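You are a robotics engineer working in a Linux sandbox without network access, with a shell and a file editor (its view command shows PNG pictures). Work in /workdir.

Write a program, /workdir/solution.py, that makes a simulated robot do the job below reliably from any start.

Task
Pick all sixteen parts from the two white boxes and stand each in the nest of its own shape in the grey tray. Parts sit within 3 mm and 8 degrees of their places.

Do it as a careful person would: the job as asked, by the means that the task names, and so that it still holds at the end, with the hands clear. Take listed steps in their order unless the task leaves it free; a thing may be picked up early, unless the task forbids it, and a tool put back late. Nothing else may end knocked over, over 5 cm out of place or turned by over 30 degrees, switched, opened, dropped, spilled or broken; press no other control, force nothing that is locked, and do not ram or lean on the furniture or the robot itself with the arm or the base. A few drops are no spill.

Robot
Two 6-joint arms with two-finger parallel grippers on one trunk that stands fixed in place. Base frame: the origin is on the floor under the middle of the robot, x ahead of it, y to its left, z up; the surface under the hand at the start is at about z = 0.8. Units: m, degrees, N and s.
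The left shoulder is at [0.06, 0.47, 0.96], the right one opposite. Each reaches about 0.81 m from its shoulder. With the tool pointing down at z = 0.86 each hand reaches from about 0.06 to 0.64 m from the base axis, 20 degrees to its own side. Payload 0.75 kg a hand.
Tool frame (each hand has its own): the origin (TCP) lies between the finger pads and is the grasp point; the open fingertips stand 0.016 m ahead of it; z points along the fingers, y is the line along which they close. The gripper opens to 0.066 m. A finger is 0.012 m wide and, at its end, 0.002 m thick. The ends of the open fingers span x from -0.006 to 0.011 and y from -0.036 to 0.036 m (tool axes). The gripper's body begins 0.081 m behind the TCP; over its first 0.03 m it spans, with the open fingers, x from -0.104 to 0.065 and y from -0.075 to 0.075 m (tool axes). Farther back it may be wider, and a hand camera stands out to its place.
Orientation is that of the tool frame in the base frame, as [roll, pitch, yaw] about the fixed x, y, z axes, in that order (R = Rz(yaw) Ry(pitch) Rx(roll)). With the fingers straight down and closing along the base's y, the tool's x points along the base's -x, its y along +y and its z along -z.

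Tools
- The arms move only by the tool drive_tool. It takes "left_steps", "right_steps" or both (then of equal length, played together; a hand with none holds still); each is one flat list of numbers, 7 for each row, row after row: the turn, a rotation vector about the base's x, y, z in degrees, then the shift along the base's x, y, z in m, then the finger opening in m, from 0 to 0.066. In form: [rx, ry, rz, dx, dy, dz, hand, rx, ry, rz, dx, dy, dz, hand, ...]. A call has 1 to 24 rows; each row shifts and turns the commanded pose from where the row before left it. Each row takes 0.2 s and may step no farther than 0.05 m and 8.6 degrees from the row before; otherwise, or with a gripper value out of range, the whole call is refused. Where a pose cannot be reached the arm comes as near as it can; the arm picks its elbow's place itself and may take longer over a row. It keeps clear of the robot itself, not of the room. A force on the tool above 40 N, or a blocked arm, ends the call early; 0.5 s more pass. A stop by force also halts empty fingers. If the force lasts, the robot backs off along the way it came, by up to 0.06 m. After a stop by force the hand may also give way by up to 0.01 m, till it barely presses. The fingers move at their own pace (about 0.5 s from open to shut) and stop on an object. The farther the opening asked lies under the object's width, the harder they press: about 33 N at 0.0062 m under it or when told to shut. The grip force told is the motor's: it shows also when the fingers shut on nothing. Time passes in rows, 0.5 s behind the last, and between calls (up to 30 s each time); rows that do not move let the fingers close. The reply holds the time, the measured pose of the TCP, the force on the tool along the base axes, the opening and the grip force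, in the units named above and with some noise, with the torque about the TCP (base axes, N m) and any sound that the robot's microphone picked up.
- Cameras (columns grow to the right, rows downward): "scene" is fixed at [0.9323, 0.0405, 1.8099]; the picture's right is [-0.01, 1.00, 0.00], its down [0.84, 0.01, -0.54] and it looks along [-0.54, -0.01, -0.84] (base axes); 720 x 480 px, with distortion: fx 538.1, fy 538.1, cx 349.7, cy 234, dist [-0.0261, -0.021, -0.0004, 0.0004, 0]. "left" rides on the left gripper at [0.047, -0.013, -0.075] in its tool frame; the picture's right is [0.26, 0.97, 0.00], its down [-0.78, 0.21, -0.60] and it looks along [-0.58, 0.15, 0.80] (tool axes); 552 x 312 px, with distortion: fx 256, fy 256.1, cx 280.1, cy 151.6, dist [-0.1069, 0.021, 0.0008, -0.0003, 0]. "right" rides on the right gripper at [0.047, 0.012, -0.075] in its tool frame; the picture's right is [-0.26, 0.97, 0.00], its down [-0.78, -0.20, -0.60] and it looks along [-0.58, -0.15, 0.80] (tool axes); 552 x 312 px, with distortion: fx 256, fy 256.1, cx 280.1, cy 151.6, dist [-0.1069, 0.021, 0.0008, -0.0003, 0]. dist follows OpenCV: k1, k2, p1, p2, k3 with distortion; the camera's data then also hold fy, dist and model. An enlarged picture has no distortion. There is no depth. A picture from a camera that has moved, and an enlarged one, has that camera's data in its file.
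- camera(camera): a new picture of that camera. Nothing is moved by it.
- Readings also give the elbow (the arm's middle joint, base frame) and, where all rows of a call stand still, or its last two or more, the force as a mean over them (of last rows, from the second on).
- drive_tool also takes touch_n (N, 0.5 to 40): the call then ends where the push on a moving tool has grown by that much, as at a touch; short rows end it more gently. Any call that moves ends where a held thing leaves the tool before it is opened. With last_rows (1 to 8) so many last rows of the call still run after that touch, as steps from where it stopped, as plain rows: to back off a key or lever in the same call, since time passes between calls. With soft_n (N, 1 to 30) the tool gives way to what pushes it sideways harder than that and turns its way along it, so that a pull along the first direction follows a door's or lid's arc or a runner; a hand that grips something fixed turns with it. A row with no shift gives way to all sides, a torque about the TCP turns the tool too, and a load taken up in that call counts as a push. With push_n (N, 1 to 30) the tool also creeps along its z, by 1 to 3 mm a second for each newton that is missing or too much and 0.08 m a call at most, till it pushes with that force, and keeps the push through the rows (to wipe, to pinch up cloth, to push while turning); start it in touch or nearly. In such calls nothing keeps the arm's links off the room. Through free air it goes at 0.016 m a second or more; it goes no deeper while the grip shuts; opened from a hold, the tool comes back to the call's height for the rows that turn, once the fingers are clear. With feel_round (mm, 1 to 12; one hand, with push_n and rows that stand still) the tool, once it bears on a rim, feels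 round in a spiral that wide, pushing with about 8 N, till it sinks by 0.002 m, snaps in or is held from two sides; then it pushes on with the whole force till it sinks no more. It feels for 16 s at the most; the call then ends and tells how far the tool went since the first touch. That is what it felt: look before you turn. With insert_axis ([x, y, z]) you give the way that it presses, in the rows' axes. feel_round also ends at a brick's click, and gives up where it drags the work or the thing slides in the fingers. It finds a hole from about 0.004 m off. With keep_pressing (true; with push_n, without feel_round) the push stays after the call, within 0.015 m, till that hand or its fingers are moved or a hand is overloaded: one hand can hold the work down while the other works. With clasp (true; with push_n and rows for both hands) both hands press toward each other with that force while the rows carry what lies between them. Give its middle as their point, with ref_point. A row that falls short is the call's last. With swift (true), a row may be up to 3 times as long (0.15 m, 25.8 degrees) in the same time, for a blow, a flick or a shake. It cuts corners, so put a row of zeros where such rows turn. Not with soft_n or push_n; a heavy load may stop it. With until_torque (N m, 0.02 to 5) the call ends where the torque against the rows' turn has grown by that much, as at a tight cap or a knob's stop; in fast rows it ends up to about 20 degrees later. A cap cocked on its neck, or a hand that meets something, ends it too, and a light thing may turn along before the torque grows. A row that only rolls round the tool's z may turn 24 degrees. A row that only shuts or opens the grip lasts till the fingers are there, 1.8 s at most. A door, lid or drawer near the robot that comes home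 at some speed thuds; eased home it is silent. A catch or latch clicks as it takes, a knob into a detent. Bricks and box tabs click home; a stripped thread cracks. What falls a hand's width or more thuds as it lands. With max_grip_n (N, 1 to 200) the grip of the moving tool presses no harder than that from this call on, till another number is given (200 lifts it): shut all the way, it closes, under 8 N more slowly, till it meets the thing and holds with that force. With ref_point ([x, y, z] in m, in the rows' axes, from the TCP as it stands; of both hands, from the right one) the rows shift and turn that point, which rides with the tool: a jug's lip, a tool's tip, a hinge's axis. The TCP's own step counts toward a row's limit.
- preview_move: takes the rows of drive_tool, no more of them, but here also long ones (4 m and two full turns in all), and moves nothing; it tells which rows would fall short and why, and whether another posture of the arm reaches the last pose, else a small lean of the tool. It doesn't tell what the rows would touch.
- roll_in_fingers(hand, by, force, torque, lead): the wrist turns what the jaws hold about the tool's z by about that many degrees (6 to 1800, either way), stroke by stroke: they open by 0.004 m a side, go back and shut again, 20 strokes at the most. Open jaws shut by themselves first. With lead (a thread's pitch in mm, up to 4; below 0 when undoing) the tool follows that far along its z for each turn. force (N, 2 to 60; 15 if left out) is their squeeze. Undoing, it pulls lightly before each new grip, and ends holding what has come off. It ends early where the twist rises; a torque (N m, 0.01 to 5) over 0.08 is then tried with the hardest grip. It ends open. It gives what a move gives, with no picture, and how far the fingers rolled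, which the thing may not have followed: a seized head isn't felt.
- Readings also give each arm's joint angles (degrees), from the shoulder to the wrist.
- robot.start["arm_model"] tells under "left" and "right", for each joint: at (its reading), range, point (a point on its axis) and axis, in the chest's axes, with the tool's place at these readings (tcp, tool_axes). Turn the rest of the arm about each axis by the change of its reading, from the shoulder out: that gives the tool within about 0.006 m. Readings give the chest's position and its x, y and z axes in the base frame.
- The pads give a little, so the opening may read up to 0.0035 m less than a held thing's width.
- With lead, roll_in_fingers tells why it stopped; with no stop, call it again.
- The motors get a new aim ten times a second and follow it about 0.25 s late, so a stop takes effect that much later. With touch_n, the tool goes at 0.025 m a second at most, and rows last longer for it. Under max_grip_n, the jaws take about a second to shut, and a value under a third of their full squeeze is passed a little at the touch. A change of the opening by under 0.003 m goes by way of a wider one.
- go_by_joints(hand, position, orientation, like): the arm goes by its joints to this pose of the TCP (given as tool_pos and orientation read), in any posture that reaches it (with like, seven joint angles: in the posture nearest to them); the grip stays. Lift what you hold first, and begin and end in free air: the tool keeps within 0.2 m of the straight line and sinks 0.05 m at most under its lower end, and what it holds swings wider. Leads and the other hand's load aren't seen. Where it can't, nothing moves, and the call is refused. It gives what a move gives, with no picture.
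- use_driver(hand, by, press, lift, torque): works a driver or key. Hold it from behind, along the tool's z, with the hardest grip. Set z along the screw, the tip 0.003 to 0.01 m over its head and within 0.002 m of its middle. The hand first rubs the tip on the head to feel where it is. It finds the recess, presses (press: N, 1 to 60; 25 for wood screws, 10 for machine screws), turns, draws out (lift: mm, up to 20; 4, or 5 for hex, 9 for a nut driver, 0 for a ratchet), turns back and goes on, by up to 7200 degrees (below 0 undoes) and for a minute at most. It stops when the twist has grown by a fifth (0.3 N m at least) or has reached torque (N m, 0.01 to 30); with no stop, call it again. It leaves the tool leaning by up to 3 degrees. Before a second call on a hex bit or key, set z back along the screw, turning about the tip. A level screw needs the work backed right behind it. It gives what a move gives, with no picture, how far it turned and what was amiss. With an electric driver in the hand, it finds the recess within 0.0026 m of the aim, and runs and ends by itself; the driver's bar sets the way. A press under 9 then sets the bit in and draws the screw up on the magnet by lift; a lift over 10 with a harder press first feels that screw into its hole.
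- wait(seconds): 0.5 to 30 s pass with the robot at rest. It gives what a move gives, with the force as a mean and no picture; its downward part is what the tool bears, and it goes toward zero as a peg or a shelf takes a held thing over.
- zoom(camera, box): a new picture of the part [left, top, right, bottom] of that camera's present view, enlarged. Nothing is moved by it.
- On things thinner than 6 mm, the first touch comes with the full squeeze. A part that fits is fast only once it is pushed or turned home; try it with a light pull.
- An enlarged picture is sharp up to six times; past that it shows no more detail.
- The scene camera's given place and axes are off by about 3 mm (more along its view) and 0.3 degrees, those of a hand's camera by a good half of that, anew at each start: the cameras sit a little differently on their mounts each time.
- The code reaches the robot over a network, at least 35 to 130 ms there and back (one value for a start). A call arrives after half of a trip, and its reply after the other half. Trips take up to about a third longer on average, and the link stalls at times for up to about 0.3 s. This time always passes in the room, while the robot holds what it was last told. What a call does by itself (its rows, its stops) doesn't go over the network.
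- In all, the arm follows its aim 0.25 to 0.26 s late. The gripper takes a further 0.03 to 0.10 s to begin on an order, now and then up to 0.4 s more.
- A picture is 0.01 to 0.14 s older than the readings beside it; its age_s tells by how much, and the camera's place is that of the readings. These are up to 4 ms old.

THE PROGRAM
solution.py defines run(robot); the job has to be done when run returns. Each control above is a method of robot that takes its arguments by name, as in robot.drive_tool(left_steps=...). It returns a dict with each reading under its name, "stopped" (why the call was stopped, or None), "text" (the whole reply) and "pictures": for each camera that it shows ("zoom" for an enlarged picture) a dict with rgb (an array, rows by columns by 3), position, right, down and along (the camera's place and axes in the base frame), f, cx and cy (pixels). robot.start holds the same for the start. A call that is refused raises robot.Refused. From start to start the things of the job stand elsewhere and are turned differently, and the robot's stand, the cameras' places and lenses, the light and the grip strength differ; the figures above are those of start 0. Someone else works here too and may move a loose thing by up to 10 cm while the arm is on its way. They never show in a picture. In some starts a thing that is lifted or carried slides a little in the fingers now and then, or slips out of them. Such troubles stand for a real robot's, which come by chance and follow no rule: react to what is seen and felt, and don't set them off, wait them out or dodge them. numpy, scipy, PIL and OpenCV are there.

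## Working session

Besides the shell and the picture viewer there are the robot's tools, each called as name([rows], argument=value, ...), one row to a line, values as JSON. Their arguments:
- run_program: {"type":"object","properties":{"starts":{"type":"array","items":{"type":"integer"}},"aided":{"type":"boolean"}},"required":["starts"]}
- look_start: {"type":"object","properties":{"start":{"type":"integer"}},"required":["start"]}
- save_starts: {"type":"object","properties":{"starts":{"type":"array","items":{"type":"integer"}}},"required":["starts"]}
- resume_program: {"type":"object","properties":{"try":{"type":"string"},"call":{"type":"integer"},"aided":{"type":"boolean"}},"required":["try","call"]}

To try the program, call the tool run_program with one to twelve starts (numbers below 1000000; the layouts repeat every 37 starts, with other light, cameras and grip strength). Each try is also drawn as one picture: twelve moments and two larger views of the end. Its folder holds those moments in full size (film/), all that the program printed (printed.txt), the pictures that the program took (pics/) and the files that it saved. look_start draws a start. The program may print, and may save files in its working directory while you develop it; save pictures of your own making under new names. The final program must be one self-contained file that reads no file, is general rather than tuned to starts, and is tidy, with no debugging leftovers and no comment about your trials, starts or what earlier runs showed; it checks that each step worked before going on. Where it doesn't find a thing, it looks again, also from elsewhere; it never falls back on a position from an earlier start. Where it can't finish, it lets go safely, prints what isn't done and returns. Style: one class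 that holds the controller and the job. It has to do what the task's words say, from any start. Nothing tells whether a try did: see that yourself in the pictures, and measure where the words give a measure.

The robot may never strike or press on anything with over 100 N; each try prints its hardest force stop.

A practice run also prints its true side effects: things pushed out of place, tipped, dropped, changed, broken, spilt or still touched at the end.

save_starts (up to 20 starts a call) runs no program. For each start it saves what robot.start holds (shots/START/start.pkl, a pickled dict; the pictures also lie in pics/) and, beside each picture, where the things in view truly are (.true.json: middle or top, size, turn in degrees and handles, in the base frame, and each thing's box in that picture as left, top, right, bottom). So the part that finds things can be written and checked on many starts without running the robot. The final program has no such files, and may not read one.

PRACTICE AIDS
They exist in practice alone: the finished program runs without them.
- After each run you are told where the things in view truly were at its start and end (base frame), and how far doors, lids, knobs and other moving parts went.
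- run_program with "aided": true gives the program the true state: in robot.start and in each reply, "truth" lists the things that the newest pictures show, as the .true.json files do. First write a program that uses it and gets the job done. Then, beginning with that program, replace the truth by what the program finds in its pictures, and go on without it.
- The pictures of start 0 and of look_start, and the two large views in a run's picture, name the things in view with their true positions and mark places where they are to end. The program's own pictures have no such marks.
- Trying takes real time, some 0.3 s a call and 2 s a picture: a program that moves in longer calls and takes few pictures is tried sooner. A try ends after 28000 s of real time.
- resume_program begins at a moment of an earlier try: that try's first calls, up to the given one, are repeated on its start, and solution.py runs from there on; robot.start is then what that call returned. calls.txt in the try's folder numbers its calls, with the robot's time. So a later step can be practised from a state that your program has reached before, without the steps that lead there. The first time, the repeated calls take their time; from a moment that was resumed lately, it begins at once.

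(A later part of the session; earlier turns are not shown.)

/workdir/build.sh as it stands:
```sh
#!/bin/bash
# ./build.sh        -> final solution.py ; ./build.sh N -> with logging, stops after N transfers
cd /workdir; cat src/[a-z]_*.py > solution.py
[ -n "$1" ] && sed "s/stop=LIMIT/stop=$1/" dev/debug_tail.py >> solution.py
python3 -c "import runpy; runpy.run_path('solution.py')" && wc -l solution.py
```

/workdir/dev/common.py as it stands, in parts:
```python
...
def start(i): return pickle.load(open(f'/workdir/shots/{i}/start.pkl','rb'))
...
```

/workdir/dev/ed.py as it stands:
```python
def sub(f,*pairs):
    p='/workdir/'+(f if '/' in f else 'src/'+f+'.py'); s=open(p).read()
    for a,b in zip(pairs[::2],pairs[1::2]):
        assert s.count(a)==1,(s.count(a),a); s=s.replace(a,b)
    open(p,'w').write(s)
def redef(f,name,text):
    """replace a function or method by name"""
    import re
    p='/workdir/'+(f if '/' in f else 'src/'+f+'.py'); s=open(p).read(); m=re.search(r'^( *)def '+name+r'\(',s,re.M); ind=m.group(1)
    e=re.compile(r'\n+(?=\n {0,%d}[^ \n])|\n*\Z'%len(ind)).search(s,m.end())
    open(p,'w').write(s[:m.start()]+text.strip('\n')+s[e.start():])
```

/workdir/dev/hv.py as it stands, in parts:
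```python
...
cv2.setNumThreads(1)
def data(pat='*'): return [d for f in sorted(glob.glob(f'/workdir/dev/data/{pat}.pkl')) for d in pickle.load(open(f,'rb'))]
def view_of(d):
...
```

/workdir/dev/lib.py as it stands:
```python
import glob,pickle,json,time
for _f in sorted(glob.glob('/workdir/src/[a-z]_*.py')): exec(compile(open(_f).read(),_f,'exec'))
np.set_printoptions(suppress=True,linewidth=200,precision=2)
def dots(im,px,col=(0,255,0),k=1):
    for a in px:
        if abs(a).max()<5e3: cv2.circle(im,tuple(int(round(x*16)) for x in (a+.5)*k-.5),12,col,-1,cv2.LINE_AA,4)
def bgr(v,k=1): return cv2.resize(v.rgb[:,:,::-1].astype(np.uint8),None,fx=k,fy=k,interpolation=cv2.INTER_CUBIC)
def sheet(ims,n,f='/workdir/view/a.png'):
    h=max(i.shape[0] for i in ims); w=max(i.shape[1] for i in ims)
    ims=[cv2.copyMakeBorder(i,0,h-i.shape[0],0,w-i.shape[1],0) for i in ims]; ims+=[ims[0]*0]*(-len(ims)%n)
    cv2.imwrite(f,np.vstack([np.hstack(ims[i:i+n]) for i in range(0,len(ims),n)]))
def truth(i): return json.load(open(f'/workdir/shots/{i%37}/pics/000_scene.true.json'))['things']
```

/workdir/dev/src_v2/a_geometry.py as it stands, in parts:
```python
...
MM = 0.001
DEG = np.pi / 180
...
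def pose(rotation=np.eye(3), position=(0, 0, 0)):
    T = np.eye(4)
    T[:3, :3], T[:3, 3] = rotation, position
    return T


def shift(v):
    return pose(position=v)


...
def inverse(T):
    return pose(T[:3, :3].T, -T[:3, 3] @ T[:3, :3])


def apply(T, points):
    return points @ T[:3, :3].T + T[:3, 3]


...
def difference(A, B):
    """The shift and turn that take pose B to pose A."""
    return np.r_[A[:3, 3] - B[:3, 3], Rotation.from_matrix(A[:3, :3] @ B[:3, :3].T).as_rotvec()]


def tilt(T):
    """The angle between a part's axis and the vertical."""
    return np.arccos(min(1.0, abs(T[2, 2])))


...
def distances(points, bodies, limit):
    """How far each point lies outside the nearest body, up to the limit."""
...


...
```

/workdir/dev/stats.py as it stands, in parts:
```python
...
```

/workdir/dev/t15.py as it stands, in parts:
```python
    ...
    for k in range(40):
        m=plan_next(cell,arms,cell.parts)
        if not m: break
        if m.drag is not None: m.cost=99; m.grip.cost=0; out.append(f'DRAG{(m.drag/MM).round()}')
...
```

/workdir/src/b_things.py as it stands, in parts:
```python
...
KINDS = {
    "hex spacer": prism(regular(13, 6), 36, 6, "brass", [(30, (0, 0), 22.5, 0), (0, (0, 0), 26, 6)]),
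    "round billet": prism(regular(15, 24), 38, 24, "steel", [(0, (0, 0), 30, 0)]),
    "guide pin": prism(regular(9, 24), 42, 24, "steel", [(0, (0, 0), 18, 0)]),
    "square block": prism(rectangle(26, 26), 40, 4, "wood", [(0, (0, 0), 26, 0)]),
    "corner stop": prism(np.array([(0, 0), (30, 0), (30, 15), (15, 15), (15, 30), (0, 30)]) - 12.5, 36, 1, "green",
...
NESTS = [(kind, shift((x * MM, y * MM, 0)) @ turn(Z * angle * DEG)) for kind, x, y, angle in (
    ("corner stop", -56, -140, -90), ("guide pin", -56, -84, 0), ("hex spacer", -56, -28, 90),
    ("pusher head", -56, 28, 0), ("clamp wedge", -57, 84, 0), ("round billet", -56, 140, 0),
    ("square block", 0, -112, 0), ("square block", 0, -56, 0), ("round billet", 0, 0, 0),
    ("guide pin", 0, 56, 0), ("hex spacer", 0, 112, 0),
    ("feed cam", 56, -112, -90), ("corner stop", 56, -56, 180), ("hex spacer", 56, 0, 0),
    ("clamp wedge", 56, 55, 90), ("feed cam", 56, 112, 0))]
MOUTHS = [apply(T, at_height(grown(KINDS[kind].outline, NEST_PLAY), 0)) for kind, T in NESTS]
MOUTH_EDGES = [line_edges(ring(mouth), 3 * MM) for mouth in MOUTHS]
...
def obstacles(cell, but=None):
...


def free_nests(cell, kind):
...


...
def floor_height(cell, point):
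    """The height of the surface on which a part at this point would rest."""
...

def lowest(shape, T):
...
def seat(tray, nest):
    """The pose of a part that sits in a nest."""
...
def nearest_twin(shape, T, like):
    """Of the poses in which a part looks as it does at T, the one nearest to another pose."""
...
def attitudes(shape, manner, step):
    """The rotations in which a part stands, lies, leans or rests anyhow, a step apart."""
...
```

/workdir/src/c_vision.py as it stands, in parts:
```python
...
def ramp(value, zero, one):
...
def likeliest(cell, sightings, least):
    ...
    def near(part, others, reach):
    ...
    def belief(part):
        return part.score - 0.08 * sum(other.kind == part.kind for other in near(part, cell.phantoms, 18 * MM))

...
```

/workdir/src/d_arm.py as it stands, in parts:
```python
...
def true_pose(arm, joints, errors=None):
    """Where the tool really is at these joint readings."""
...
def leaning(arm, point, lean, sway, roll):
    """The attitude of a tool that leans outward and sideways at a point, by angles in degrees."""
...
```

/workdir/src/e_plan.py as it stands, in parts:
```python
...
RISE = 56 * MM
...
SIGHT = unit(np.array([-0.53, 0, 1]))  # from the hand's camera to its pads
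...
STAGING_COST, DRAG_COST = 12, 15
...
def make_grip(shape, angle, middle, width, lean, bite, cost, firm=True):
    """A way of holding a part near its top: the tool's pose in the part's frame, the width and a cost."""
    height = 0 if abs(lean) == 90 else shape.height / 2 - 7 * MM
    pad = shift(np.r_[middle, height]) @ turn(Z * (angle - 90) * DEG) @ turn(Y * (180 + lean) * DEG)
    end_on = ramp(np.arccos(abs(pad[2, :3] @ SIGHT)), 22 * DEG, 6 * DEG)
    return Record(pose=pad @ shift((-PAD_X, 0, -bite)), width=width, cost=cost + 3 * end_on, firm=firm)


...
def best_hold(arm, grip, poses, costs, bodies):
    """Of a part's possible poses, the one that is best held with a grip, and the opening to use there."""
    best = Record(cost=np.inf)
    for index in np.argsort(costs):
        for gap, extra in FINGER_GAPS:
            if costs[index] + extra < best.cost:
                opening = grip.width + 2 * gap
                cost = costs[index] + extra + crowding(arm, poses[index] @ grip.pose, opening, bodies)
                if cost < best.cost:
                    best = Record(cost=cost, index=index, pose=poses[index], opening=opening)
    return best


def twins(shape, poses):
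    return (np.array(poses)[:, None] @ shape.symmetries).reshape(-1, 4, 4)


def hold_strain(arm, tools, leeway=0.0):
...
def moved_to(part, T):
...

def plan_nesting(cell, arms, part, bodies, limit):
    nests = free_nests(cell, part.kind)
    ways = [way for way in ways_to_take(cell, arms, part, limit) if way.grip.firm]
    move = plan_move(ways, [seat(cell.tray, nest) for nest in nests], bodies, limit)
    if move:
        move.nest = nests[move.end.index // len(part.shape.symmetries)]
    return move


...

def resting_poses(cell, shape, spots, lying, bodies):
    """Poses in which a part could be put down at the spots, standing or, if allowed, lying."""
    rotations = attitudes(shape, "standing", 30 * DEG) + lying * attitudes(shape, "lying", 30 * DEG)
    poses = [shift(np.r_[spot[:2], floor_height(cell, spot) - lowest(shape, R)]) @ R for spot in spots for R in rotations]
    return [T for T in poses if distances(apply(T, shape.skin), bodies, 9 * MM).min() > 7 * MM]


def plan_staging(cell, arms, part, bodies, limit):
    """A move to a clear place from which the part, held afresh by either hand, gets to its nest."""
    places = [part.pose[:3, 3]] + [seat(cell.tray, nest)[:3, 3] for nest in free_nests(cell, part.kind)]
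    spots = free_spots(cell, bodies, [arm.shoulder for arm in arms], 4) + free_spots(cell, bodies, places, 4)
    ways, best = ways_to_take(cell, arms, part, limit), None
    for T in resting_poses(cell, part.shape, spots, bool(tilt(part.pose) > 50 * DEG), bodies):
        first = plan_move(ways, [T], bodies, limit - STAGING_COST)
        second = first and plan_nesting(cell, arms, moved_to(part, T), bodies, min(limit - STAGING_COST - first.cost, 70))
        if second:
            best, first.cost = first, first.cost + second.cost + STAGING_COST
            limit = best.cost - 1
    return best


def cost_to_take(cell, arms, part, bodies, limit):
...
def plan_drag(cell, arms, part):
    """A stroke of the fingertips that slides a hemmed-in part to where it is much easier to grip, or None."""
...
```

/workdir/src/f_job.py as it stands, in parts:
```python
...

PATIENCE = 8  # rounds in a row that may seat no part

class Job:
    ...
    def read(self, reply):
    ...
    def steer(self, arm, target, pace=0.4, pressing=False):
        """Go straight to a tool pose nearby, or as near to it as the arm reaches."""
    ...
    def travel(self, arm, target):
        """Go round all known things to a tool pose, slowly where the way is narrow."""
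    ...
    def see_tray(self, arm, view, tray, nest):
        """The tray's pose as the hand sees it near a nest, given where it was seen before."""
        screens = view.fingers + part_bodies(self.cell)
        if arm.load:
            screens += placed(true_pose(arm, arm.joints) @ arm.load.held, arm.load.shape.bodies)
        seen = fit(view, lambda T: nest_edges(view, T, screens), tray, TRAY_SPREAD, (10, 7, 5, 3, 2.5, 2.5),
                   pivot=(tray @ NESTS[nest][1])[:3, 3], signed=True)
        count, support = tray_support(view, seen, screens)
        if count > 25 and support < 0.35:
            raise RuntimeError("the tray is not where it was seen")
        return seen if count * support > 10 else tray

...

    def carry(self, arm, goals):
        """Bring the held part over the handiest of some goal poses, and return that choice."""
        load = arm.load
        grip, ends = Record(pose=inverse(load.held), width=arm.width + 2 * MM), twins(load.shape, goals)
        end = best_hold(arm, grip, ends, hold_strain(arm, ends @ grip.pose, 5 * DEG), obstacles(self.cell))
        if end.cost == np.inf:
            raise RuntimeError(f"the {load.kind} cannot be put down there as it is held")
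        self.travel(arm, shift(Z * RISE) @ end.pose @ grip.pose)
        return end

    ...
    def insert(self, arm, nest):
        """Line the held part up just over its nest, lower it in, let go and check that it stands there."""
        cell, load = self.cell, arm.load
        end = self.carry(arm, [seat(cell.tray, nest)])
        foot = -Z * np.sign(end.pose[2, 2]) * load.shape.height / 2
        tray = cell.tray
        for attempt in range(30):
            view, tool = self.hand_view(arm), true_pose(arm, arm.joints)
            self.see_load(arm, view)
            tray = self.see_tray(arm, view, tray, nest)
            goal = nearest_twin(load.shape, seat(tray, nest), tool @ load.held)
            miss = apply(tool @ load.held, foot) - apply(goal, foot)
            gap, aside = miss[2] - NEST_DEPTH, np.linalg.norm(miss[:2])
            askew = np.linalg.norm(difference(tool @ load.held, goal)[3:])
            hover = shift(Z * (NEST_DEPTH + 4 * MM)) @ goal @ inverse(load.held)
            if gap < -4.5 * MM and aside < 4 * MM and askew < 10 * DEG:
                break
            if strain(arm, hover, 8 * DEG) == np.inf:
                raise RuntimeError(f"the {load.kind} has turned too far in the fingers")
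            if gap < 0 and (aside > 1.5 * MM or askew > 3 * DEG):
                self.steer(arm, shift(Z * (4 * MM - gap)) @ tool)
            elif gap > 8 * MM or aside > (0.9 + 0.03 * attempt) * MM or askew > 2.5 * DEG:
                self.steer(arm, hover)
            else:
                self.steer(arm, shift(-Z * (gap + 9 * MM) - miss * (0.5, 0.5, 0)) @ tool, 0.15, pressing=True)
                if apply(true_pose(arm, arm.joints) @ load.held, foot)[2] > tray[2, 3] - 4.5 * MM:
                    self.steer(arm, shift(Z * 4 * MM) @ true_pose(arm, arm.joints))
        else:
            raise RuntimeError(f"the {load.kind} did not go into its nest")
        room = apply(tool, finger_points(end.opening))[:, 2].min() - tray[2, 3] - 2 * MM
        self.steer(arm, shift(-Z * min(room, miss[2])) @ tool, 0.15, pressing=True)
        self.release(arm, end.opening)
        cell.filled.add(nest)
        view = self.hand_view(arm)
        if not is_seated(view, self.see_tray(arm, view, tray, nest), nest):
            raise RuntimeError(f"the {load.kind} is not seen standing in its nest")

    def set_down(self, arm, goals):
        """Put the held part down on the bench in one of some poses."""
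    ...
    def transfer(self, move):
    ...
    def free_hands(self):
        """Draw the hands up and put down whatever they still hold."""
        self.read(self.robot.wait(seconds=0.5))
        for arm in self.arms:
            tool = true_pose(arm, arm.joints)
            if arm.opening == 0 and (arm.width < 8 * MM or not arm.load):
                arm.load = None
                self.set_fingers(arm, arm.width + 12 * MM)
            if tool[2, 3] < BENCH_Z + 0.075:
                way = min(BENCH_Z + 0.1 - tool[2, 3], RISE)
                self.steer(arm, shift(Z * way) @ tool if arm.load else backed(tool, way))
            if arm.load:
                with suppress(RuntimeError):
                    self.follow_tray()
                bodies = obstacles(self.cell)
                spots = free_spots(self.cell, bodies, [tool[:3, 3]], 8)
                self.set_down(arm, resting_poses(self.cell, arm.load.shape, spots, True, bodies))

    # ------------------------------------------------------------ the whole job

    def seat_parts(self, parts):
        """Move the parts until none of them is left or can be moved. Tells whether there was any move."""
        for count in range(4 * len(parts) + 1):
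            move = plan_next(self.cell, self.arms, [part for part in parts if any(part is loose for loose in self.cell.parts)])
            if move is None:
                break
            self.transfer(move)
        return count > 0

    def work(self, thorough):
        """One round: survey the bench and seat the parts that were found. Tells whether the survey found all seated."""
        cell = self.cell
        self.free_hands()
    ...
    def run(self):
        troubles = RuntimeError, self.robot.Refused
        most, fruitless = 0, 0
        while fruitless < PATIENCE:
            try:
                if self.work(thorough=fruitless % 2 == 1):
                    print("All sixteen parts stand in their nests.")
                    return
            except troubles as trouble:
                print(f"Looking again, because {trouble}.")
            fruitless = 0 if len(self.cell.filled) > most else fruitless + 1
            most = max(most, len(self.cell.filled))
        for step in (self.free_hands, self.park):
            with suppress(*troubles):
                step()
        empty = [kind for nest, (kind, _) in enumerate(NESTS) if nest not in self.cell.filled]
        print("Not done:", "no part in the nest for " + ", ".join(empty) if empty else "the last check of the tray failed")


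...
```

```bash
cd /workdir && python - <<'EOF'
import sys; sys.path.insert(0,'/workdir/dev')
from ed import *
sub('e_plan','''def plan_nesting(cell, arms, part, bodies, limit):
    nests = free_nests(cell, part.kind)
''','''def plan_nesting(cell, arms, part, nests, bodies, limit):
''','def plan_staging(cell, arms, part, bodies, limit):','def plan_staging(cell, arms, part, nests, bodies, limit):',
'[:3, 3] for nest in free_nests(cell, part.kind)]','[:3, 3] for nest in nests]',
'moved_to(part, T), bodies, min(','moved_to(part, T), nests, bodies, min(')
redef('e_plan','plan_next','''def nests_in_the_way(cell, arms):
    """The nests to leave till last, since they lie next to one that would be hard to fill after them."""
    awkward = []
    for nest in ALL_NESTS - cell.filled:
        part = Record(kind=NESTS[nest][0], shape=KINDS[NESTS[nest][0]], pose=seat(cell.tray, nest))
        full = Record(**{**vars(cell), "parts": [], "filled": ALL_NESTS - {nest}})
        if cost_to_take(cell, arms, part, obstacles(full), 30) == 30:
            awkward.append(nest)
    return {nest for nest in ALL_NESTS.difference(awkward) for other in awkward
            if np.linalg.norm((NESTS[nest][1] - NESTS[other][1])[:3, 3]) < 0.09}


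def plan_next(cell, arms, parts, postponed):
    """The easiest move of one of the parts: straight to a nest, by way of a clear place, or out of a tight one."""
    nests = {kind: sorted(set(free_nests(cell, kind)) - postponed) for kind in KINDS}
    parts = [part for part in parts if nests[part.kind]]
    for limit in (14, 40, np.inf):
        best = None
        for plan in (plan_nesting, plan_staging):
            for part in parts:
                if plan is plan_nesting or limit > STAGING_COST + 2:
                    best = plan(cell, arms, part, nests[part.kind], obstacles(cell, part), limit) or best
                    limit = best.cost if best else limit
        if best:
            return best.start.cost > 3 * DRAG_COST and plan_drag(cell, arms, best.part) or best
    return next(filter(None, (plan_drag(cell, arms, part) for part in parts)), None)
''')
sub('b_things','MOUTHS = [apply','ALL_NESTS = frozenset(range(len(NESTS)))\nMOUTHS = [apply')
redef('f_job','seat_parts','''    def seat_parts(self, parts):
        """Move the parts until none of them is left or can be moved. Tells whether there was any move."""
        cell, count = self.cell, 0
        for postponed in (nests_in_the_way(cell, self.arms), set()) if parts else ():
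            while count < 3 * len(parts) + 3:
                move = plan_next(cell, self.arms, [part for part in parts if id(part) in map(id, cell.parts)], postponed)
                if move is None:
                    break
                self.transfer(move)
                count += 1
        return count > 0
''')
sub('dev/t15.py','''        m=plan_next(cell,arms,cell.parts)
''','''        if k==0: post=nests_in_the_way(cell,arms); out.append(sorted(post))
        m=plan_next(cell,arms,cell.parts,post)
        if not m and post: post=set(); out.append('|'); continue
''')
EOF
./build.sh 45; export OMP_NUM_THREADS=1 && (timeout 570 python dev/t15.py $(seq 0 2 36) > /tmp/a.txt 2>&1 & timeout 570 python dev/t15.py $(seq 1 2 36) > /tmp/b.txt 2>&1; wait); cat /tmp/a.txt /tmp/b.txt | sed -E 's/ [lr]\*?[0-9]+\b//g' | sort -n | cut -c1-300
```

```text
1765 solution.py
0 [] r[feed>None g14 19+1 15/15]  7s
1 [] r[squa>None g14 26+6 38/38]  8s
2 [6, 7, 8, 11, 13] | r[feed>11 g14 22+14 38/38] r[hex >None g0 11+9 45/45]  6s
3 [] r[feed>None g0 19+10 45/45] r[feed>None g16 41+7 38/38]  5s
4 [] r[corn>None g17 36+4 30/30]  7s
5 [] r[clam>14 g14 23+13 38/38] r[feed>None g0 0+0 0/0] r[squa>None g13 25+4 30/30]  14s
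6 []  3s
7 []  9s
8 []  2s
9 [] r[clam>4 g11 23+11 30/30]  9s
10 [] r[feed>None g3 19+4 30/30]  3s
11 [8, 9, 10, 13, 15] r[clam>14 g19 27+7 38/38] | r[feed>None g0 1+1 15/15] l[feed>15 g19 27+9 38/38]  12s
12 [] r[squa>None g19 33+2 23/23]  3s
13 [] r[hex >13 g21 30+12 38/38]  6s
14 []  6s
15 []  2s
16 [] r[squa>None g0 0+0 0/0]  6s
17 []  4s
18 [] r[squa>None g0 28+18 60/60]  4s
19 []  4s
20 [] DRAG[-36.  15.   0.] r[hex >None g0 3+6 24/24] r[hex >None g0 27+19 30/60]  43s
21 [7, 8, 9, 10, 12, 15] r[clam>None g6 16+5 30/30] l[clam>14 g19 32+37 52/52] | r[feed>None g0 5+0 0/0]  17s
22 [] r[squa>7 g14 27+21 52/52]  4s
23 [] r[clam>None g33 112+14 47/52] DRAG[-27.   0.   0.] r[feed>None g0 47+32 46/46] r[feed>15 g19 47+13 30/30]  30s
24 [] r[feed>15 g19 38+20 38/38]  11s
25 [] l[corn>None g9 10+0 0/0] r[feed>None g3 8+12 30/30] r[clam>None g8 13+11 30/30]  18s
26 [] r[squa>None g28 46+13 52/52]  17s
27 [] r[hex >None g5 8+0 0/0] l[hex >13 g6 15+20 45/45]  19s
28 []  2s
29 []  5s
30 [] DRAG[-34. -34.   0.] r[squa>None g0 22+4 38/38] r[feed>None g33 76+5 30/30]  32s
31 [] r[feed>None g0 0+3 0/0] r[clam>14 g21 41+11 38/38]  23s
32 [] r[feed>None g5 8+0 0/0]  4s
33 [] r[feed>15 g14 28+9 23/23]  3s
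34 []  4s
35 [] r[hex >13 g11 38+5 30/30]  13s
36 [] l[hex >None g5 7+5 15/15] r[feed>None g2 9+4 30/30]  10s
```

```bash
cd /workdir && cat runs/01[345]_*/log.txt | grep -E "\]   tray " | awk '{print $5,$6}' | python -c "
import sys,numpy as np
a=np.loadtxt(sys.stdin); print(len(a))
for lo,hi in((0,10),(10,25),(25,50),(50,100),(100,999)):
    s=a[(a[:,0]>=lo)&(a[:,0]<hi),1]; print(lo,hi,len(s),np.sort(s)[:8],np.median(s) if len(s) else '')
"; cat runs/01[345]_*/log.txt | grep -E "\]   part " | awk '{print $5}' | sed 's#.*/##' | sort -n | head -30 | tr '\n' ' '; python dev/stats.py 015 | tail -12 | cut -c1-200
```

```text
1256
0 10 29 [0. 0. 0. 0. 0. 0. 0. 0.] 0.76
10 25 117 [0.59 0.76 0.77 0.78 0.79 0.79 0.8  0.8 ] 0.9
25 50 207 [0.53 0.62 0.66 0.67 0.69 0.7  0.7  0.7 ] 0.86
50 100 429 [0.64 0.74 0.76 0.77 0.78 0.78 0.79 0.79] 0.87
100 999 474 [0.65 0.76 0.77 0.79 0.8  0.8  0.8  0.8 ] 0.88
51 55 55 56 56 57 57 57 57 57 57 58 58 59 59 61 61 61 61 61 62 62 62 63 64 64 64 65 65 66 travel 396 med [-0.1  0.   0.   0.   0.   0. ] p68 [1.  1.  1.4 0.2 0.3 0.2] p98 [2.5 2.8 5.2 0.6 0.7 0.4]
steer 699 med [0.1 0.  0.  0.  0.  0. ] p68 [0.7 0.7 1.1 0.2 0.2 0.2] p98 [2.1 1.8 4.5 0.4 0.5 0.4]
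part 245 med [0.1 0.1 0.  0.  0.  0. ] p68 [0.9 0.6 0.2 0.  0.  0.4] p98 [3.8 2.2 0.9 0.4 0.5 3.6]
load 521 med [0. 0. 0. 0. 0. 0.] p68 [0.1 0.1 0.  0.  0.1 0. ] p98 [0.9 1.1 1.  0.4 2.7 1. ]
tray 469 med [0. 0. 0. 0.] p68 [0.3 0.3 0.1 0. ] p98 [1.2 1.  0.4 0.1]
{'lclamp': [47, 84, 91], 'lcorner': [58, 83, 87], 'lfeed': [71, 78, 87], 'lguide': [49, 63, 74], 'lhex': [64, 78, 85], 'lpusher': [46, 69, 87], 'lround': [62, 72, 80], 'lsquare': [37, 84, 90], 'pclamp
looks [36  0  0 31 20 12  5  2  2  0  2  0  3  0  0  0  0  0  0  1  0  0  1] presses 189 on rim 31
```

```bash
cd /workdir && cat > dev/long.py <<'EOF'
import sys,glob,re
for f in sorted(glob.glob(f'/workdir/runs/{sys.argv[1]}_*/log.txt')):
    L=open(f).read().split('\n'); idx=[i for i,l in enumerate(L) if 'MOVE' in l]+[len(L)]
    for a,b in zip(idx,idx[1:]):
        n=sum('miss [' in l for l in L[a:b])
        if n>=int(sys.argv[2]): print(f.split('/')[3],a+1,b,n,L[a][:140])
EOF
python dev/long.py 015 9
```

```text
015_start11 378 465 22 [364 541s c66] MOVE left guide pin [683.1 218.5] nest 9 w 18 cost 23.11 8.16 lean [38, 37] q5 [40, -8]
015_start12 329 381 12 [305 425s c30] MOVE left square block [303.9  -0.8] nest 6 w 26 cost 0.00 0.01 lean [0, 0] q5 [-28, 31]
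015_start20 26 67 10 [45 83s c22] MOVE left round billet [457.5 522.9] nest 5 w 30 cost 0.02 0.00 lean [0, 0] q5 [-39, -7]
015_start20 298 348 12 [273 370s c31] MOVE left guide pin [508.6 496.2] nest 1 w 18 cost 4.19 3.53 lean [30, 30] q5 [-61, -11]
015_start20 427 470 10 [387 532s c38] MOVE right corner stop [354.4  -0.7] nest 12 w 30 cost 3.91 9.69 lean [30, 30] q5 [54, 59]
015_start23 212 288 19 [203 310s c29] MOVE left guide pin [451.4 298.6] nest 9 w 18 cost 4.16 3.55 lean [30, 30] q5 [-57, -17]
015_start23 491 543 12 [447 681s c55] MOVE left clamp wedge [347.3   3.7] nest 14 w 34 cost 25.58 22.10 lean [37, 52] q5 [-79, -80]
```

```bash
cd /workdir && sed -n '218,286p' runs/015_start23/log.txt | grep -v "steer" | sed -E 's/ [0-9]+s c[0-9]+\]//; s/ +/ /g' | cut -c1-110
```

```text
[211 load 84/85 [ 0.1 -0.4 -0.1 -0. -0. 0. ] w 16.80
[212 travel [-1.3 1.1 -1.4 0.3 0.1 0.1]
[213 load 87/87 [ 0. 0. -0. -0. 0. 0.] w 16.80
[213 tray 144 0.91 [-0.4 0.5 -0.1 0. ] miss [-1. 0.9 38.7 0.3 0.1 -0. ]
[215 load 84/84 [ 0.1 -0. -0. 0. 0.1 -0. ] w 16.80
[215 tray 113 0.89 [ 0.5 -0.1 -0. -0.1] miss [ 0.4 0.2 4.5 -0.2 -0. -0. ]
[216 PRESS [ 2.2 -2.9 -1.4 -0.9 -0.3 0.2] F [-1.7, 2.2, 10.5]
[218 load 61/83 [ 0.8 -0.1 -1. 0. 2.8 -0. ] w 16.80
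[218 tray 113 0.86 [ 0.2 0. 0. -0.1] miss [ 1.4 -0.7 2.7 1.8 1.1 -0. ]
[220 load 84/86 [ 0. -0. -0. -0. 0.2 0. ] w 16.80
[220 tray 110 0.90 [-0.2 -0.4 0.3 -0.1] miss [ 0.4 -0.6 4.1 0.1 0.2 -0. ]
[221 PRESS [ 1.6 -2.1 -1.1 -0.9 -0. 0.1] F [-2.8, 2.6, 8.8]
[223 load 59/85 [ 0.6 -0.1 -0.7 -0. 2.6 0. ] w 16.80
[223 tray 108 0.88 [ 0. 0.7 -0.2 -0. ] miss [ 0.6 -0.3 2. 1.8 1.4 -0. ]
[224 PRESS [ 2.5 -3.9 1.1 0.5 0.7 -0.1] F [-0.2, 0.5, 9.3]
[226 load 83/84 [-0. 0.1 -0. -0. 0.2 0. ] w 16.80
[226 tray 105 0.88 [ 0.1 -0. -0. -0. ] miss [ 2.4 -3.9 4.9 0.7 0.6 -0. ]
[228 load 83/85 [ 0. -0. 0. 0. 0. -0.] w 16.80
[228 tray 108 0.89 [-0. -0.3 0.2 -0.1] miss [ 0.5 -0.4 4.1 -0.2 -0. 0. ]
[229 PRESS [ 1.3 -1.4 -0.7 -0.9 -0.2 0. ] F [-4.2, 5.3, 8.1]
[231 load 77/79 [ 0.3 0. -0.2 -0. 1.3 0. ] w 16.80
[231 tray 113 0.89 [-0. 0.4 0.1 -0. ] miss [ 0.7 -1.2 5.4 0.2 0.3 -0. ]
[233 load 86/83 [ 0. 0. -0. 0. 0.1 -0. ] w 16.80
[233 tray 111 0.88 [ 0.2 -0.1 0.2 -0. ] miss [-0.2 -0.5 4. -0.1 0.1 -0. ]
[234 PRESS [ 1.1 -2.5 -1.1 -1.1 -0.4 -0. ] F [-3.5, 4.9, 8.2]
[236 load 68/84 [ 0.4 -0. -0.5 0. 1.9 -0. ] w 16.80
[236 tray 106 0.81 [-1.7 1.3 -0.6 0.1] miss [ 1.2 -2.7 2.3 0.7 0.7 -0. ]
[238 load 84/85 [-0. -0. -0. 0. 0.1 -0. ] w 16.80
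[238 tray 100 0.90 [ 2.1 -1.6 0.5 -0. ] miss [-1. 1. 3. -0. -0.1 0. ]
[240 load 85/85 [ 0. -0. -0. -0. 0. 0.] w 16.80
[240 tray 111 0.88 [-0.5 0.4 -0.1 -0. ] miss [ 0.7 0.5 3.3 -0.1 0.2 -0. ]
[241 PRESS [ 2.3 -2.4 0.5 -0.8 -0.4 0.1] F [-2.6, 2.9, 8.7]
[243 load 73/79 [ 0.3 0. -0.4 -0. 1.8 0. ] w 16.80
[243 tray 122 0.88 [-0.3 -0.2 0. -0.1] miss [ 0.8 -1.5 4.1 0.8 0.5 -0. ]
[245 load 82/82 [ 0. -0. -0. -0. 0.1 0. ] w 16.80
[245 tray 124 0.90 [ 0.5 -0.3 0.3 -0.1] miss [-0.6 -0.1 4.3 0. -0.1 0. ]
[246 PRESS [ 1.3 -1.9 -0.8 -0.8 -0.6 0.2] F [-6.5, 6.0, 9.2]
[248 load 75/77 [ 0.4 0. -0. -0. -0. 0. ] w 16.80
[248 tray 123 0.89 [-0.3 0.3 -0.1 0.1] miss [ 1. -1.6 2. -0.6 -0.5 0. ]
[250 load 75/75 [ 0. -0. 0. -0. -0. 0.] w 16.80
[250 tray 123 0.90 [ 0.1 0.1 -0.3 0.1] miss [ 0. -0.1 3.7 -0. -0.1 0. ]
[251 PRESS [ 2.6 -2. 0.2 -0.9 -0.7 -0. ] F [-3.8, 4.0, 7.3]
[253 load 70/70 [ 0.2 -0.1 0.1 -0.6 -0.6 0.6] w 16.80
[253 tray 129 0.89 [-0. 0.7 -0.8 0.1] miss [ 3.4 -2. 3.9 -0.9 -1.8 0. ]
[255 load 70/75 [ 0. 0. -0. 0. -0. -0.] w 16.80
[255 tray 130 0.90 [-0.1 -0.9 0.6 -0.2] miss [ 0.5 0.1 7.3 -0.3 -0.4 0. ]
[256 PRESS [ 0.4 -0.2 -9.2 -0.5 -0.4 -0. ] F [0.0, -0.5, 0.8]
[257 load 68/70 [-0.1 0. 0. 0. -0.1 -0. ] w 16.80
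[257 tray 70 0.89 [ 0.5 -0.4 0.2 -0. ] miss [-0. 0.2 -9.4 -0.5 -0.5 0. ]
[258 PRESS [ 0.5 -0.5 -12.9 -0.8 -0.5 0. ] F [-2.2, 4.1, 5.5]
```

```bash
cd /workdir && cat > dev/rims.py <<'EOF'
import sys,glob,re,collections
C=collections.Counter()
for f in sorted(glob.glob(f'/workdir/runs/{sys.argv[1]}_*/log.txt')):
    L=open(f).read().split('\n'); idx=[i for i,l in enumerate(L) if 'MOVE' in l]+[len(L)]
    for a,b in zip(idx,idx[1:]):
        if 'nest None' in L[a]: continue
        P=[[float(x) for x in re.search(r'PRESS \[(.*?)\]',l).group(1).split()] for l in L[a:b] if 'PRESS' in l]; n=sum(p[2]>-4.5 for p in P); C[n]+=1
        if n>=int(sys.argv[2]): print(f.split('/')[3],a+1,b,n,re.sub(r'\[.*?\] |cost \S+ \S+ ','',L[a],3)[:90])
print(sorted(C.items()))
EOF
python dev/rims.py '01[345]' 2; OMP_NUM_THREADS=1 timeout 500 python dev/replay.py 015_start23 215 233 250 255 >/dev/null; python -c "
import cv2,numpy as np
a=cv2.imread('view/a.png'); t=[a[y+20:y+190,x+160:x+380] for y in(0,312) for x in(0,552)]; cv2.imwrite('view/a.png',cv2.resize(np.vstack([np.hstack(t[:2]),np.hstack(t[2:])]),None,fx=2.6,fy=2.6,interpolation=cv2.INTER_CUBIC))"
```

```text
013_start0 274 310 2 MOVE left guide pin nest 1 w 18 lean [30, 30] q5 [-81, 5]
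013_start2 240 346 6 MOVE right feed cam nest 11 w 25 lean [30, 30] q5 [6, -124]
013_start2 347 421 4 MOVE right feed cam nest 11 w 25 lean [30, 30] q5 [-11, -124]
013_start7 161 197 2 MOVE right square block nest 7 w 26 lean [15, 15] q5 [23, 54]
013_start8 214 252 2 MOVE left hex spacer nest 2 w 22 lean [15, 15] q5 [-81, -56]
013_start8 446 497 2 MOVE right clamp wedge nest 4 w 26 lean [15, 15] q5 [9, -50]
014_start11 215 276 4 MOVE left guide pin nest 9 w 18 lean [45, 45] q5 [-105, -12]
014_start12 245 299 3 MOVE left round billet nest 5 w 30 lean [30, 30] q5 [120, 5]
014_start35 199 290 8 MOVE left guide pin nest 9 w 18 lean [30, 30] q5 [-81, -20]
014_start35 576 645 2 MOVE right hex spacer nest 13 w 26 lean [30, 30] q5 [81, -70]
015_start11 378 465 9 MOVE left guide pin nest 9 w 18 lean [38, 37] q5 [40, -8]
015_start12 329 381 4 MOVE left square block nest 6 w 26 lean [0, 0] q5 [-28, 31]
015_start20 298 348 3 MOVE left guide pin nest 1 w 18 lean [30, 30] q5 [-61, -11]
015_start23 212 288 8 MOVE left guide pin nest 9 w 18 lean [30, 30] q5 [-57, -17]
015_start23 491 543 4 MOVE left clamp wedge nest 14 w 34 lean [37, 52] q5 [-79, -80]
[(0, 243), (1, 13), (2, 5), (3, 2), (4, 4), (6, 1), (8, 2), (9, 1)]/workdir/dev/rims.py:8: DeprecationWarning: 'count' is passed as positional argument
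  if n>=int(sys.argv[2]): print(f.split('/')[3],a+1,b,n,re.sub(r'\[.*?\] |cost \S+ \S+ ','',L[a],3)[:90])
```

View /workdir/view/a.png

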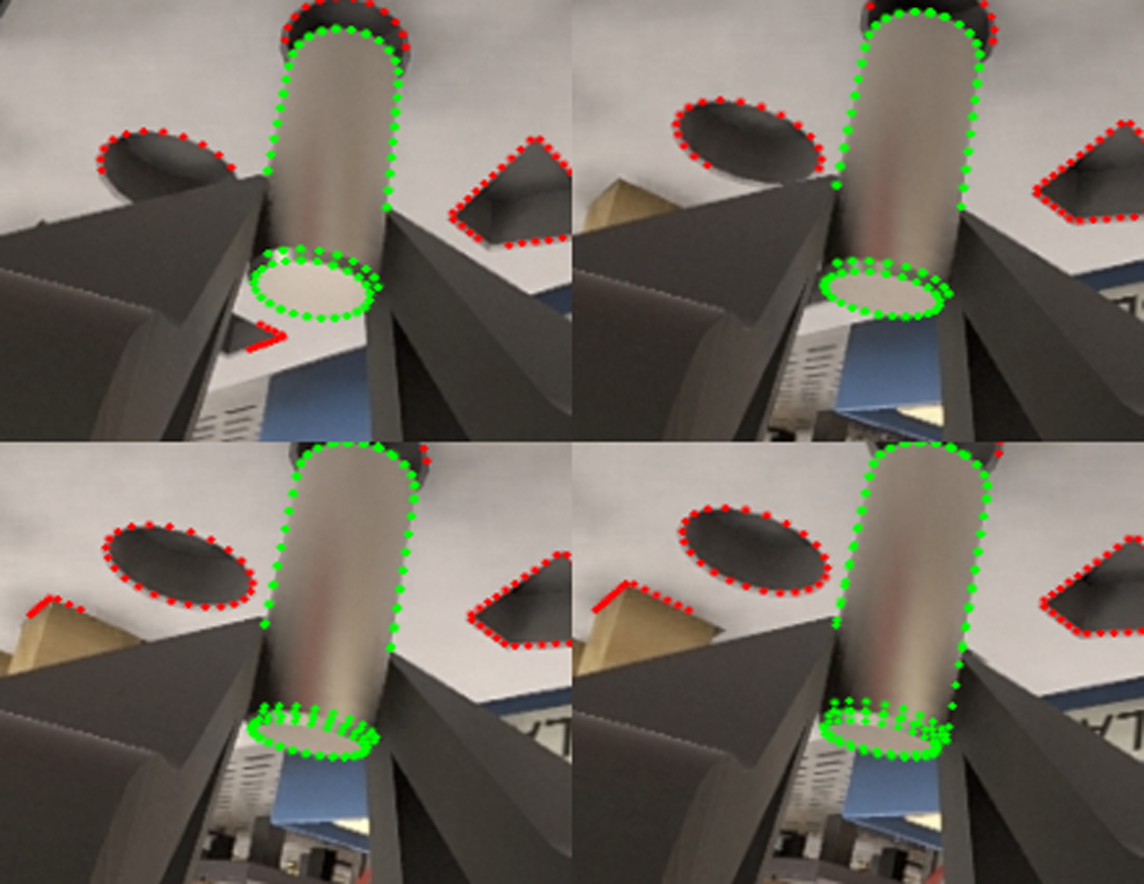

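```bash
cd /workdir && cat > dev/rim2.py <<'EOF'
import sys,glob,re,pickle,numpy as np
R=[]
for f in sorted(glob.glob(f'/workdir/runs/{sys.argv[1]}_*/log.txt')):
    try: calls=pickle.load(open(f.replace('log.txt','out.pkl'),'rb'))[1]
    except Exception: continue
    L=open(f).read().split('\n')
    for i,l in enumerate(L):
        if 'MOVE' in l: arm,kind=l.split('MOVE ')[1].split()[:2]; k=0
        if 'PRESS' in l and 'miss [' in L[i-1]:
            m=np.array(re.search(r'miss \[(.*?)\]',L[i-1]).group(1).split(),float); p=np.array(re.search(r'PRESS \[(.*?)\]',l).group(1).split(),float)
            if m[2]<0: continue
            c=calls[int(L[i-1][1:].split()[0])-1][2]['pictures'][arm]; t=calls[int(l[1:].split()[0])-1][2][arm+'_tool_pos']
            d=np.array(t[:2])-c['position'][:2]; h=np.linalg.norm(d); d/=h; n=np.array([-d[1],d[0]])
            a=next((np.array(re.search(r'miss \[(.*?)\]',x).group(1).split(),float) for x in L[i+1:i+3] if 'miss [' in x),np.full(6,np.nan))
            R.append((kind,h*1000,m[:2]@d,m[:2]@n,p[2]>-4.5,k,a[:2]@d,a[:2]@n,p[2])); k+=1
for name,sel in(('pin',lambda k:k=='guide'),('billet',lambda k:k=='round'),('other',lambda k:k not in('guide','round'))):
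  for lo,hi in((0,35),(35,58),(58,74),(74,200)):
    A=np.array([r[1:] for r in R if sel(r[0]) and lo<=r[1]<hi],float)
    if len(A):
        ok=A[A[:,3]==0]; bad=A[A[:,3]==1]
        print(name,lo,'n',len(ok),'first-rim',int((bad[:,4]==0).sum()),'rims',len(bad),'before ok',ok[:,1:3].mean(0).round(2),'bad',bad[:,[1,2,7]].mean(0).round(2) if len(bad) else '','inside',np.nanmean(ok[:,5:7],0).round(2),np.nanstd(ok[:,5:7],0).round(2))
EOF
python dev/rim2.py '01[345]'
```

```text
pin 35 n 7 first-rim 0 rims 0 before ok [0.19 0.37] bad  inside [0.22 0.15] [0.62 0.41]
pin 58 n 10 first-rim 2 rims 2 before ok [0.01 0.02] bad [-0.08 -0.23 -0.4 ] inside [0.39 0.23] [0.6  0.27]
pin 74 n 8 first-rim 6 rims 34 before ok [-0.24  0.21] bad [ 0.22  0.16 -0.31] inside [-0.25 -0.13] [0.68 0.37]
billet 0 n 1 first-rim 0 rims 0 before ok [0.82 0.27] bad  inside [ 0.26 -0.5 ] [0. 0.]
billet 35 n 14 first-rim 0 rims 0 before ok [-0.24  0.16] bad  inside [-0.01 -0.06] [0.74 0.37]
billet 58 n 8 first-rim 1 rims 1 before ok [-0.12 -0.1 ] bad [ 0.35 -0.37 -1.7 ] inside [0.4  0.29] [0.5  0.21]
billet 74 n 4 first-rim 2 rims 4 before ok [ 0.11 -0.14] bad [ 0.02 -0.05 -2.08] inside [0.25 0.45] [0.33 0.54]
other 0 n 9 first-rim 2 rims 10 before ok [-0.12  0.  ] bad [-0.15  0.11 -1.26] inside [-0.38  0.12] [0.81 0.79]
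other 35 n 80 first-rim 5 rims 8 before ok [0.04 0.05] bad [ 0.11 -0.   -1.5 ] inside [0.33 0.01] [0.56 0.55]
other 58 n 34 first-rim 4 rims 6 before ok [-0.04  0.05] bad [ 0.22  0.48 -1.7 ] inside [ 0.13 -0.01] [0.71 0.57]
other 74 n 26 first-rim 6 rims 11 before ok [-0.03  0.07] bad [ 0.11  0.14 -0.84] inside [-0.23 -0.01] [0.49 0.7 ]
```

```bash
cd /workdir && python - <<'EOF'
import sys; sys.path.insert(0,'/workdir/dev')
from ed import *
sub('e_plan','''    end_on = ramp(np.arccos(abs(pad[2, :3] @ SIGHT)), 22 * DEG, 6 * DEG)
''','''    aspect = np.arccos(abs(pad[2, :3] @ SIGHT)) / DEG  # the camera judges a part worst end on and from the side
    cost += 3 * ramp(aspect, 22, 6) + 2.5 * ramp(aspect, 45, 58)
''','cost=cost + 3 * end_on,','cost=cost,')
sub('f_job','''PATIENCE = 8''','''# Where to aim (mm) after each landing on a nest's rim: away from the hand's camera, and across its view.
FEELERS = ((0, 0), (-1.1, 0), (1.1, 0), (0, 1.1), (0, -1.1), (-2.2, 0), (2.2, 0))

PATIENCE = 8''',
'''        tray = cell.tray
        for attempt in range(30):''','''        tray, landings = cell.tray, 0
        for attempt in range(30):''',
'''            goal = nearest_twin(load.shape, seat(tray, nest), tool @ load.held)
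''','''            feeler = MM * np.dot(FEELERS[landings % len(FEELERS)], [np.cross(tool[:3, 1], Z), tool[:3, 1]])
            goal = shift(feeler) @ nearest_twin(load.shape, seat(tray, nest), tool @ load.held)
''','''                    self.steer(arm, shift(Z * 4 * MM) @ true_pose(arm, arm.joints))
''','''                    self.steer(arm, shift(Z * 4 * MM) @ true_pose(arm, arm.joints))
                    landings += 1
''','if count > 25 and support < 0.35:','if count > 12 and support < 0.5:',
'''                self.set_down(arm, resting_poses(self.cell, arm.load.shape, spots, True, bodies))
''','''                self.set_down(arm, ways_to_rest(self.cell, arm, spots, bodies))
''',
'''        for step in (self.free_hands, self.park):''','''        for step in (self.free_hands, self.free_hands, self.park):''')
redef('e_plan','resting_poses','''def resting_poses(cell, shape, spots, rotations, bodies):
    """The poses, with the given rotations, in which a part would be clear of other things at the spots."""
    poses = [shift(np.r_[spot[:2], floor_height(cell, spot) - lowest(shape, R)]) @ R for spot in spots for R in rotations]
    return [T for T in poses if distances(apply(T, shape.skin), bodies, 9 * MM).min() > 7 * MM]


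def steady_attitudes(shape, lying):
    return attitudes(shape, "standing", 30 * DEG) + (attitudes(shape, "lying", 30 * DEG) if lying else [])


def ways_to_rest(cell, arm, spots, bodies):
    """Poses in which an arm can put its load down: steady ones if there are any, else just as it is held."""
    shape, held = arm.load.shape, arm.load.held
    as_held = [leaning(arm, spots[0], 10, 0, roll) @ pose(held[:3, :3]) for roll in (-90, 0, 90)]
    for rotations in (steady_attitudes(shape, True), as_held):
        poses = resting_poses(cell, shape, spots, rotations, bodies)
        if poses and best_release(arm, poses, bodies).cost < 60:
            return poses
    return [shift(Z * 6 * MM) @ T for T in poses]


def best_release(arm, goals, bodies):
    """Of some goal poses for an arm's load, the handiest as it is now held."""
    grip, ends = Record(pose=inverse(arm.load.held), width=arm.width + 2 * MM), twins(arm.load.shape, goals)
    return best_hold(arm, grip, ends, hold_strain(arm, ends @ grip.pose, 5 * DEG), bodies)
''')
sub('e_plan','spots, bool(tilt(part.pose) > 50 * DEG), bodies)','spots, steady_attitudes(part.shape, tilt(part.pose) > 50 * DEG), bodies)',
'(np.array(poses)[:, None] @ shape.symmetries)','(np.reshape(poses, (-1, 1, 4, 4)) @ shape.symmetries)')
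redef('f_job','carry','''    def carry(self, arm, goals):
        """Bring the held part over the handiest of some goal poses, and return that choice."""
        end = best_release(arm, goals, obstacles(self.cell))
        if end.cost == np.inf:
            raise RuntimeError(f"the {arm.load.kind} cannot be put down there as it is held")
        self.travel(arm, shift(Z * RISE) @ end.pose @ inverse(arm.load.held))
        return end
''')
sub('c_vision','''        return part.score - 0.08 * sum(other.kind == part.kind for other in near(part, cell.phantoms, 18 * MM))''',
'''        refuted = sum(other.kind == part.kind for other in near(part, cell.phantoms, 18 * MM))
        return part.score - refuted * (0.08 if tilt(part.pose) < DEG else 0.14)''')
EOF
./build.sh 45 && OMP_NUM_THREADS=1 python dev/t15.py 28 16 | cut -c1-200
```

```text
1790 solution.py
28 [] l0 l0 l0 r0 l0 l0 l2 r2 l2 r2 r6 r8 r12 r*15 l0 l*19 r4  2s
16 [] l0 r0 l0 r0 r1 l2 l3 l4 r7 l13 l*14 r2 r*16 l4 l*16 r4 r18 r[squa>None g2 3+0 0/0] r24  6s
```

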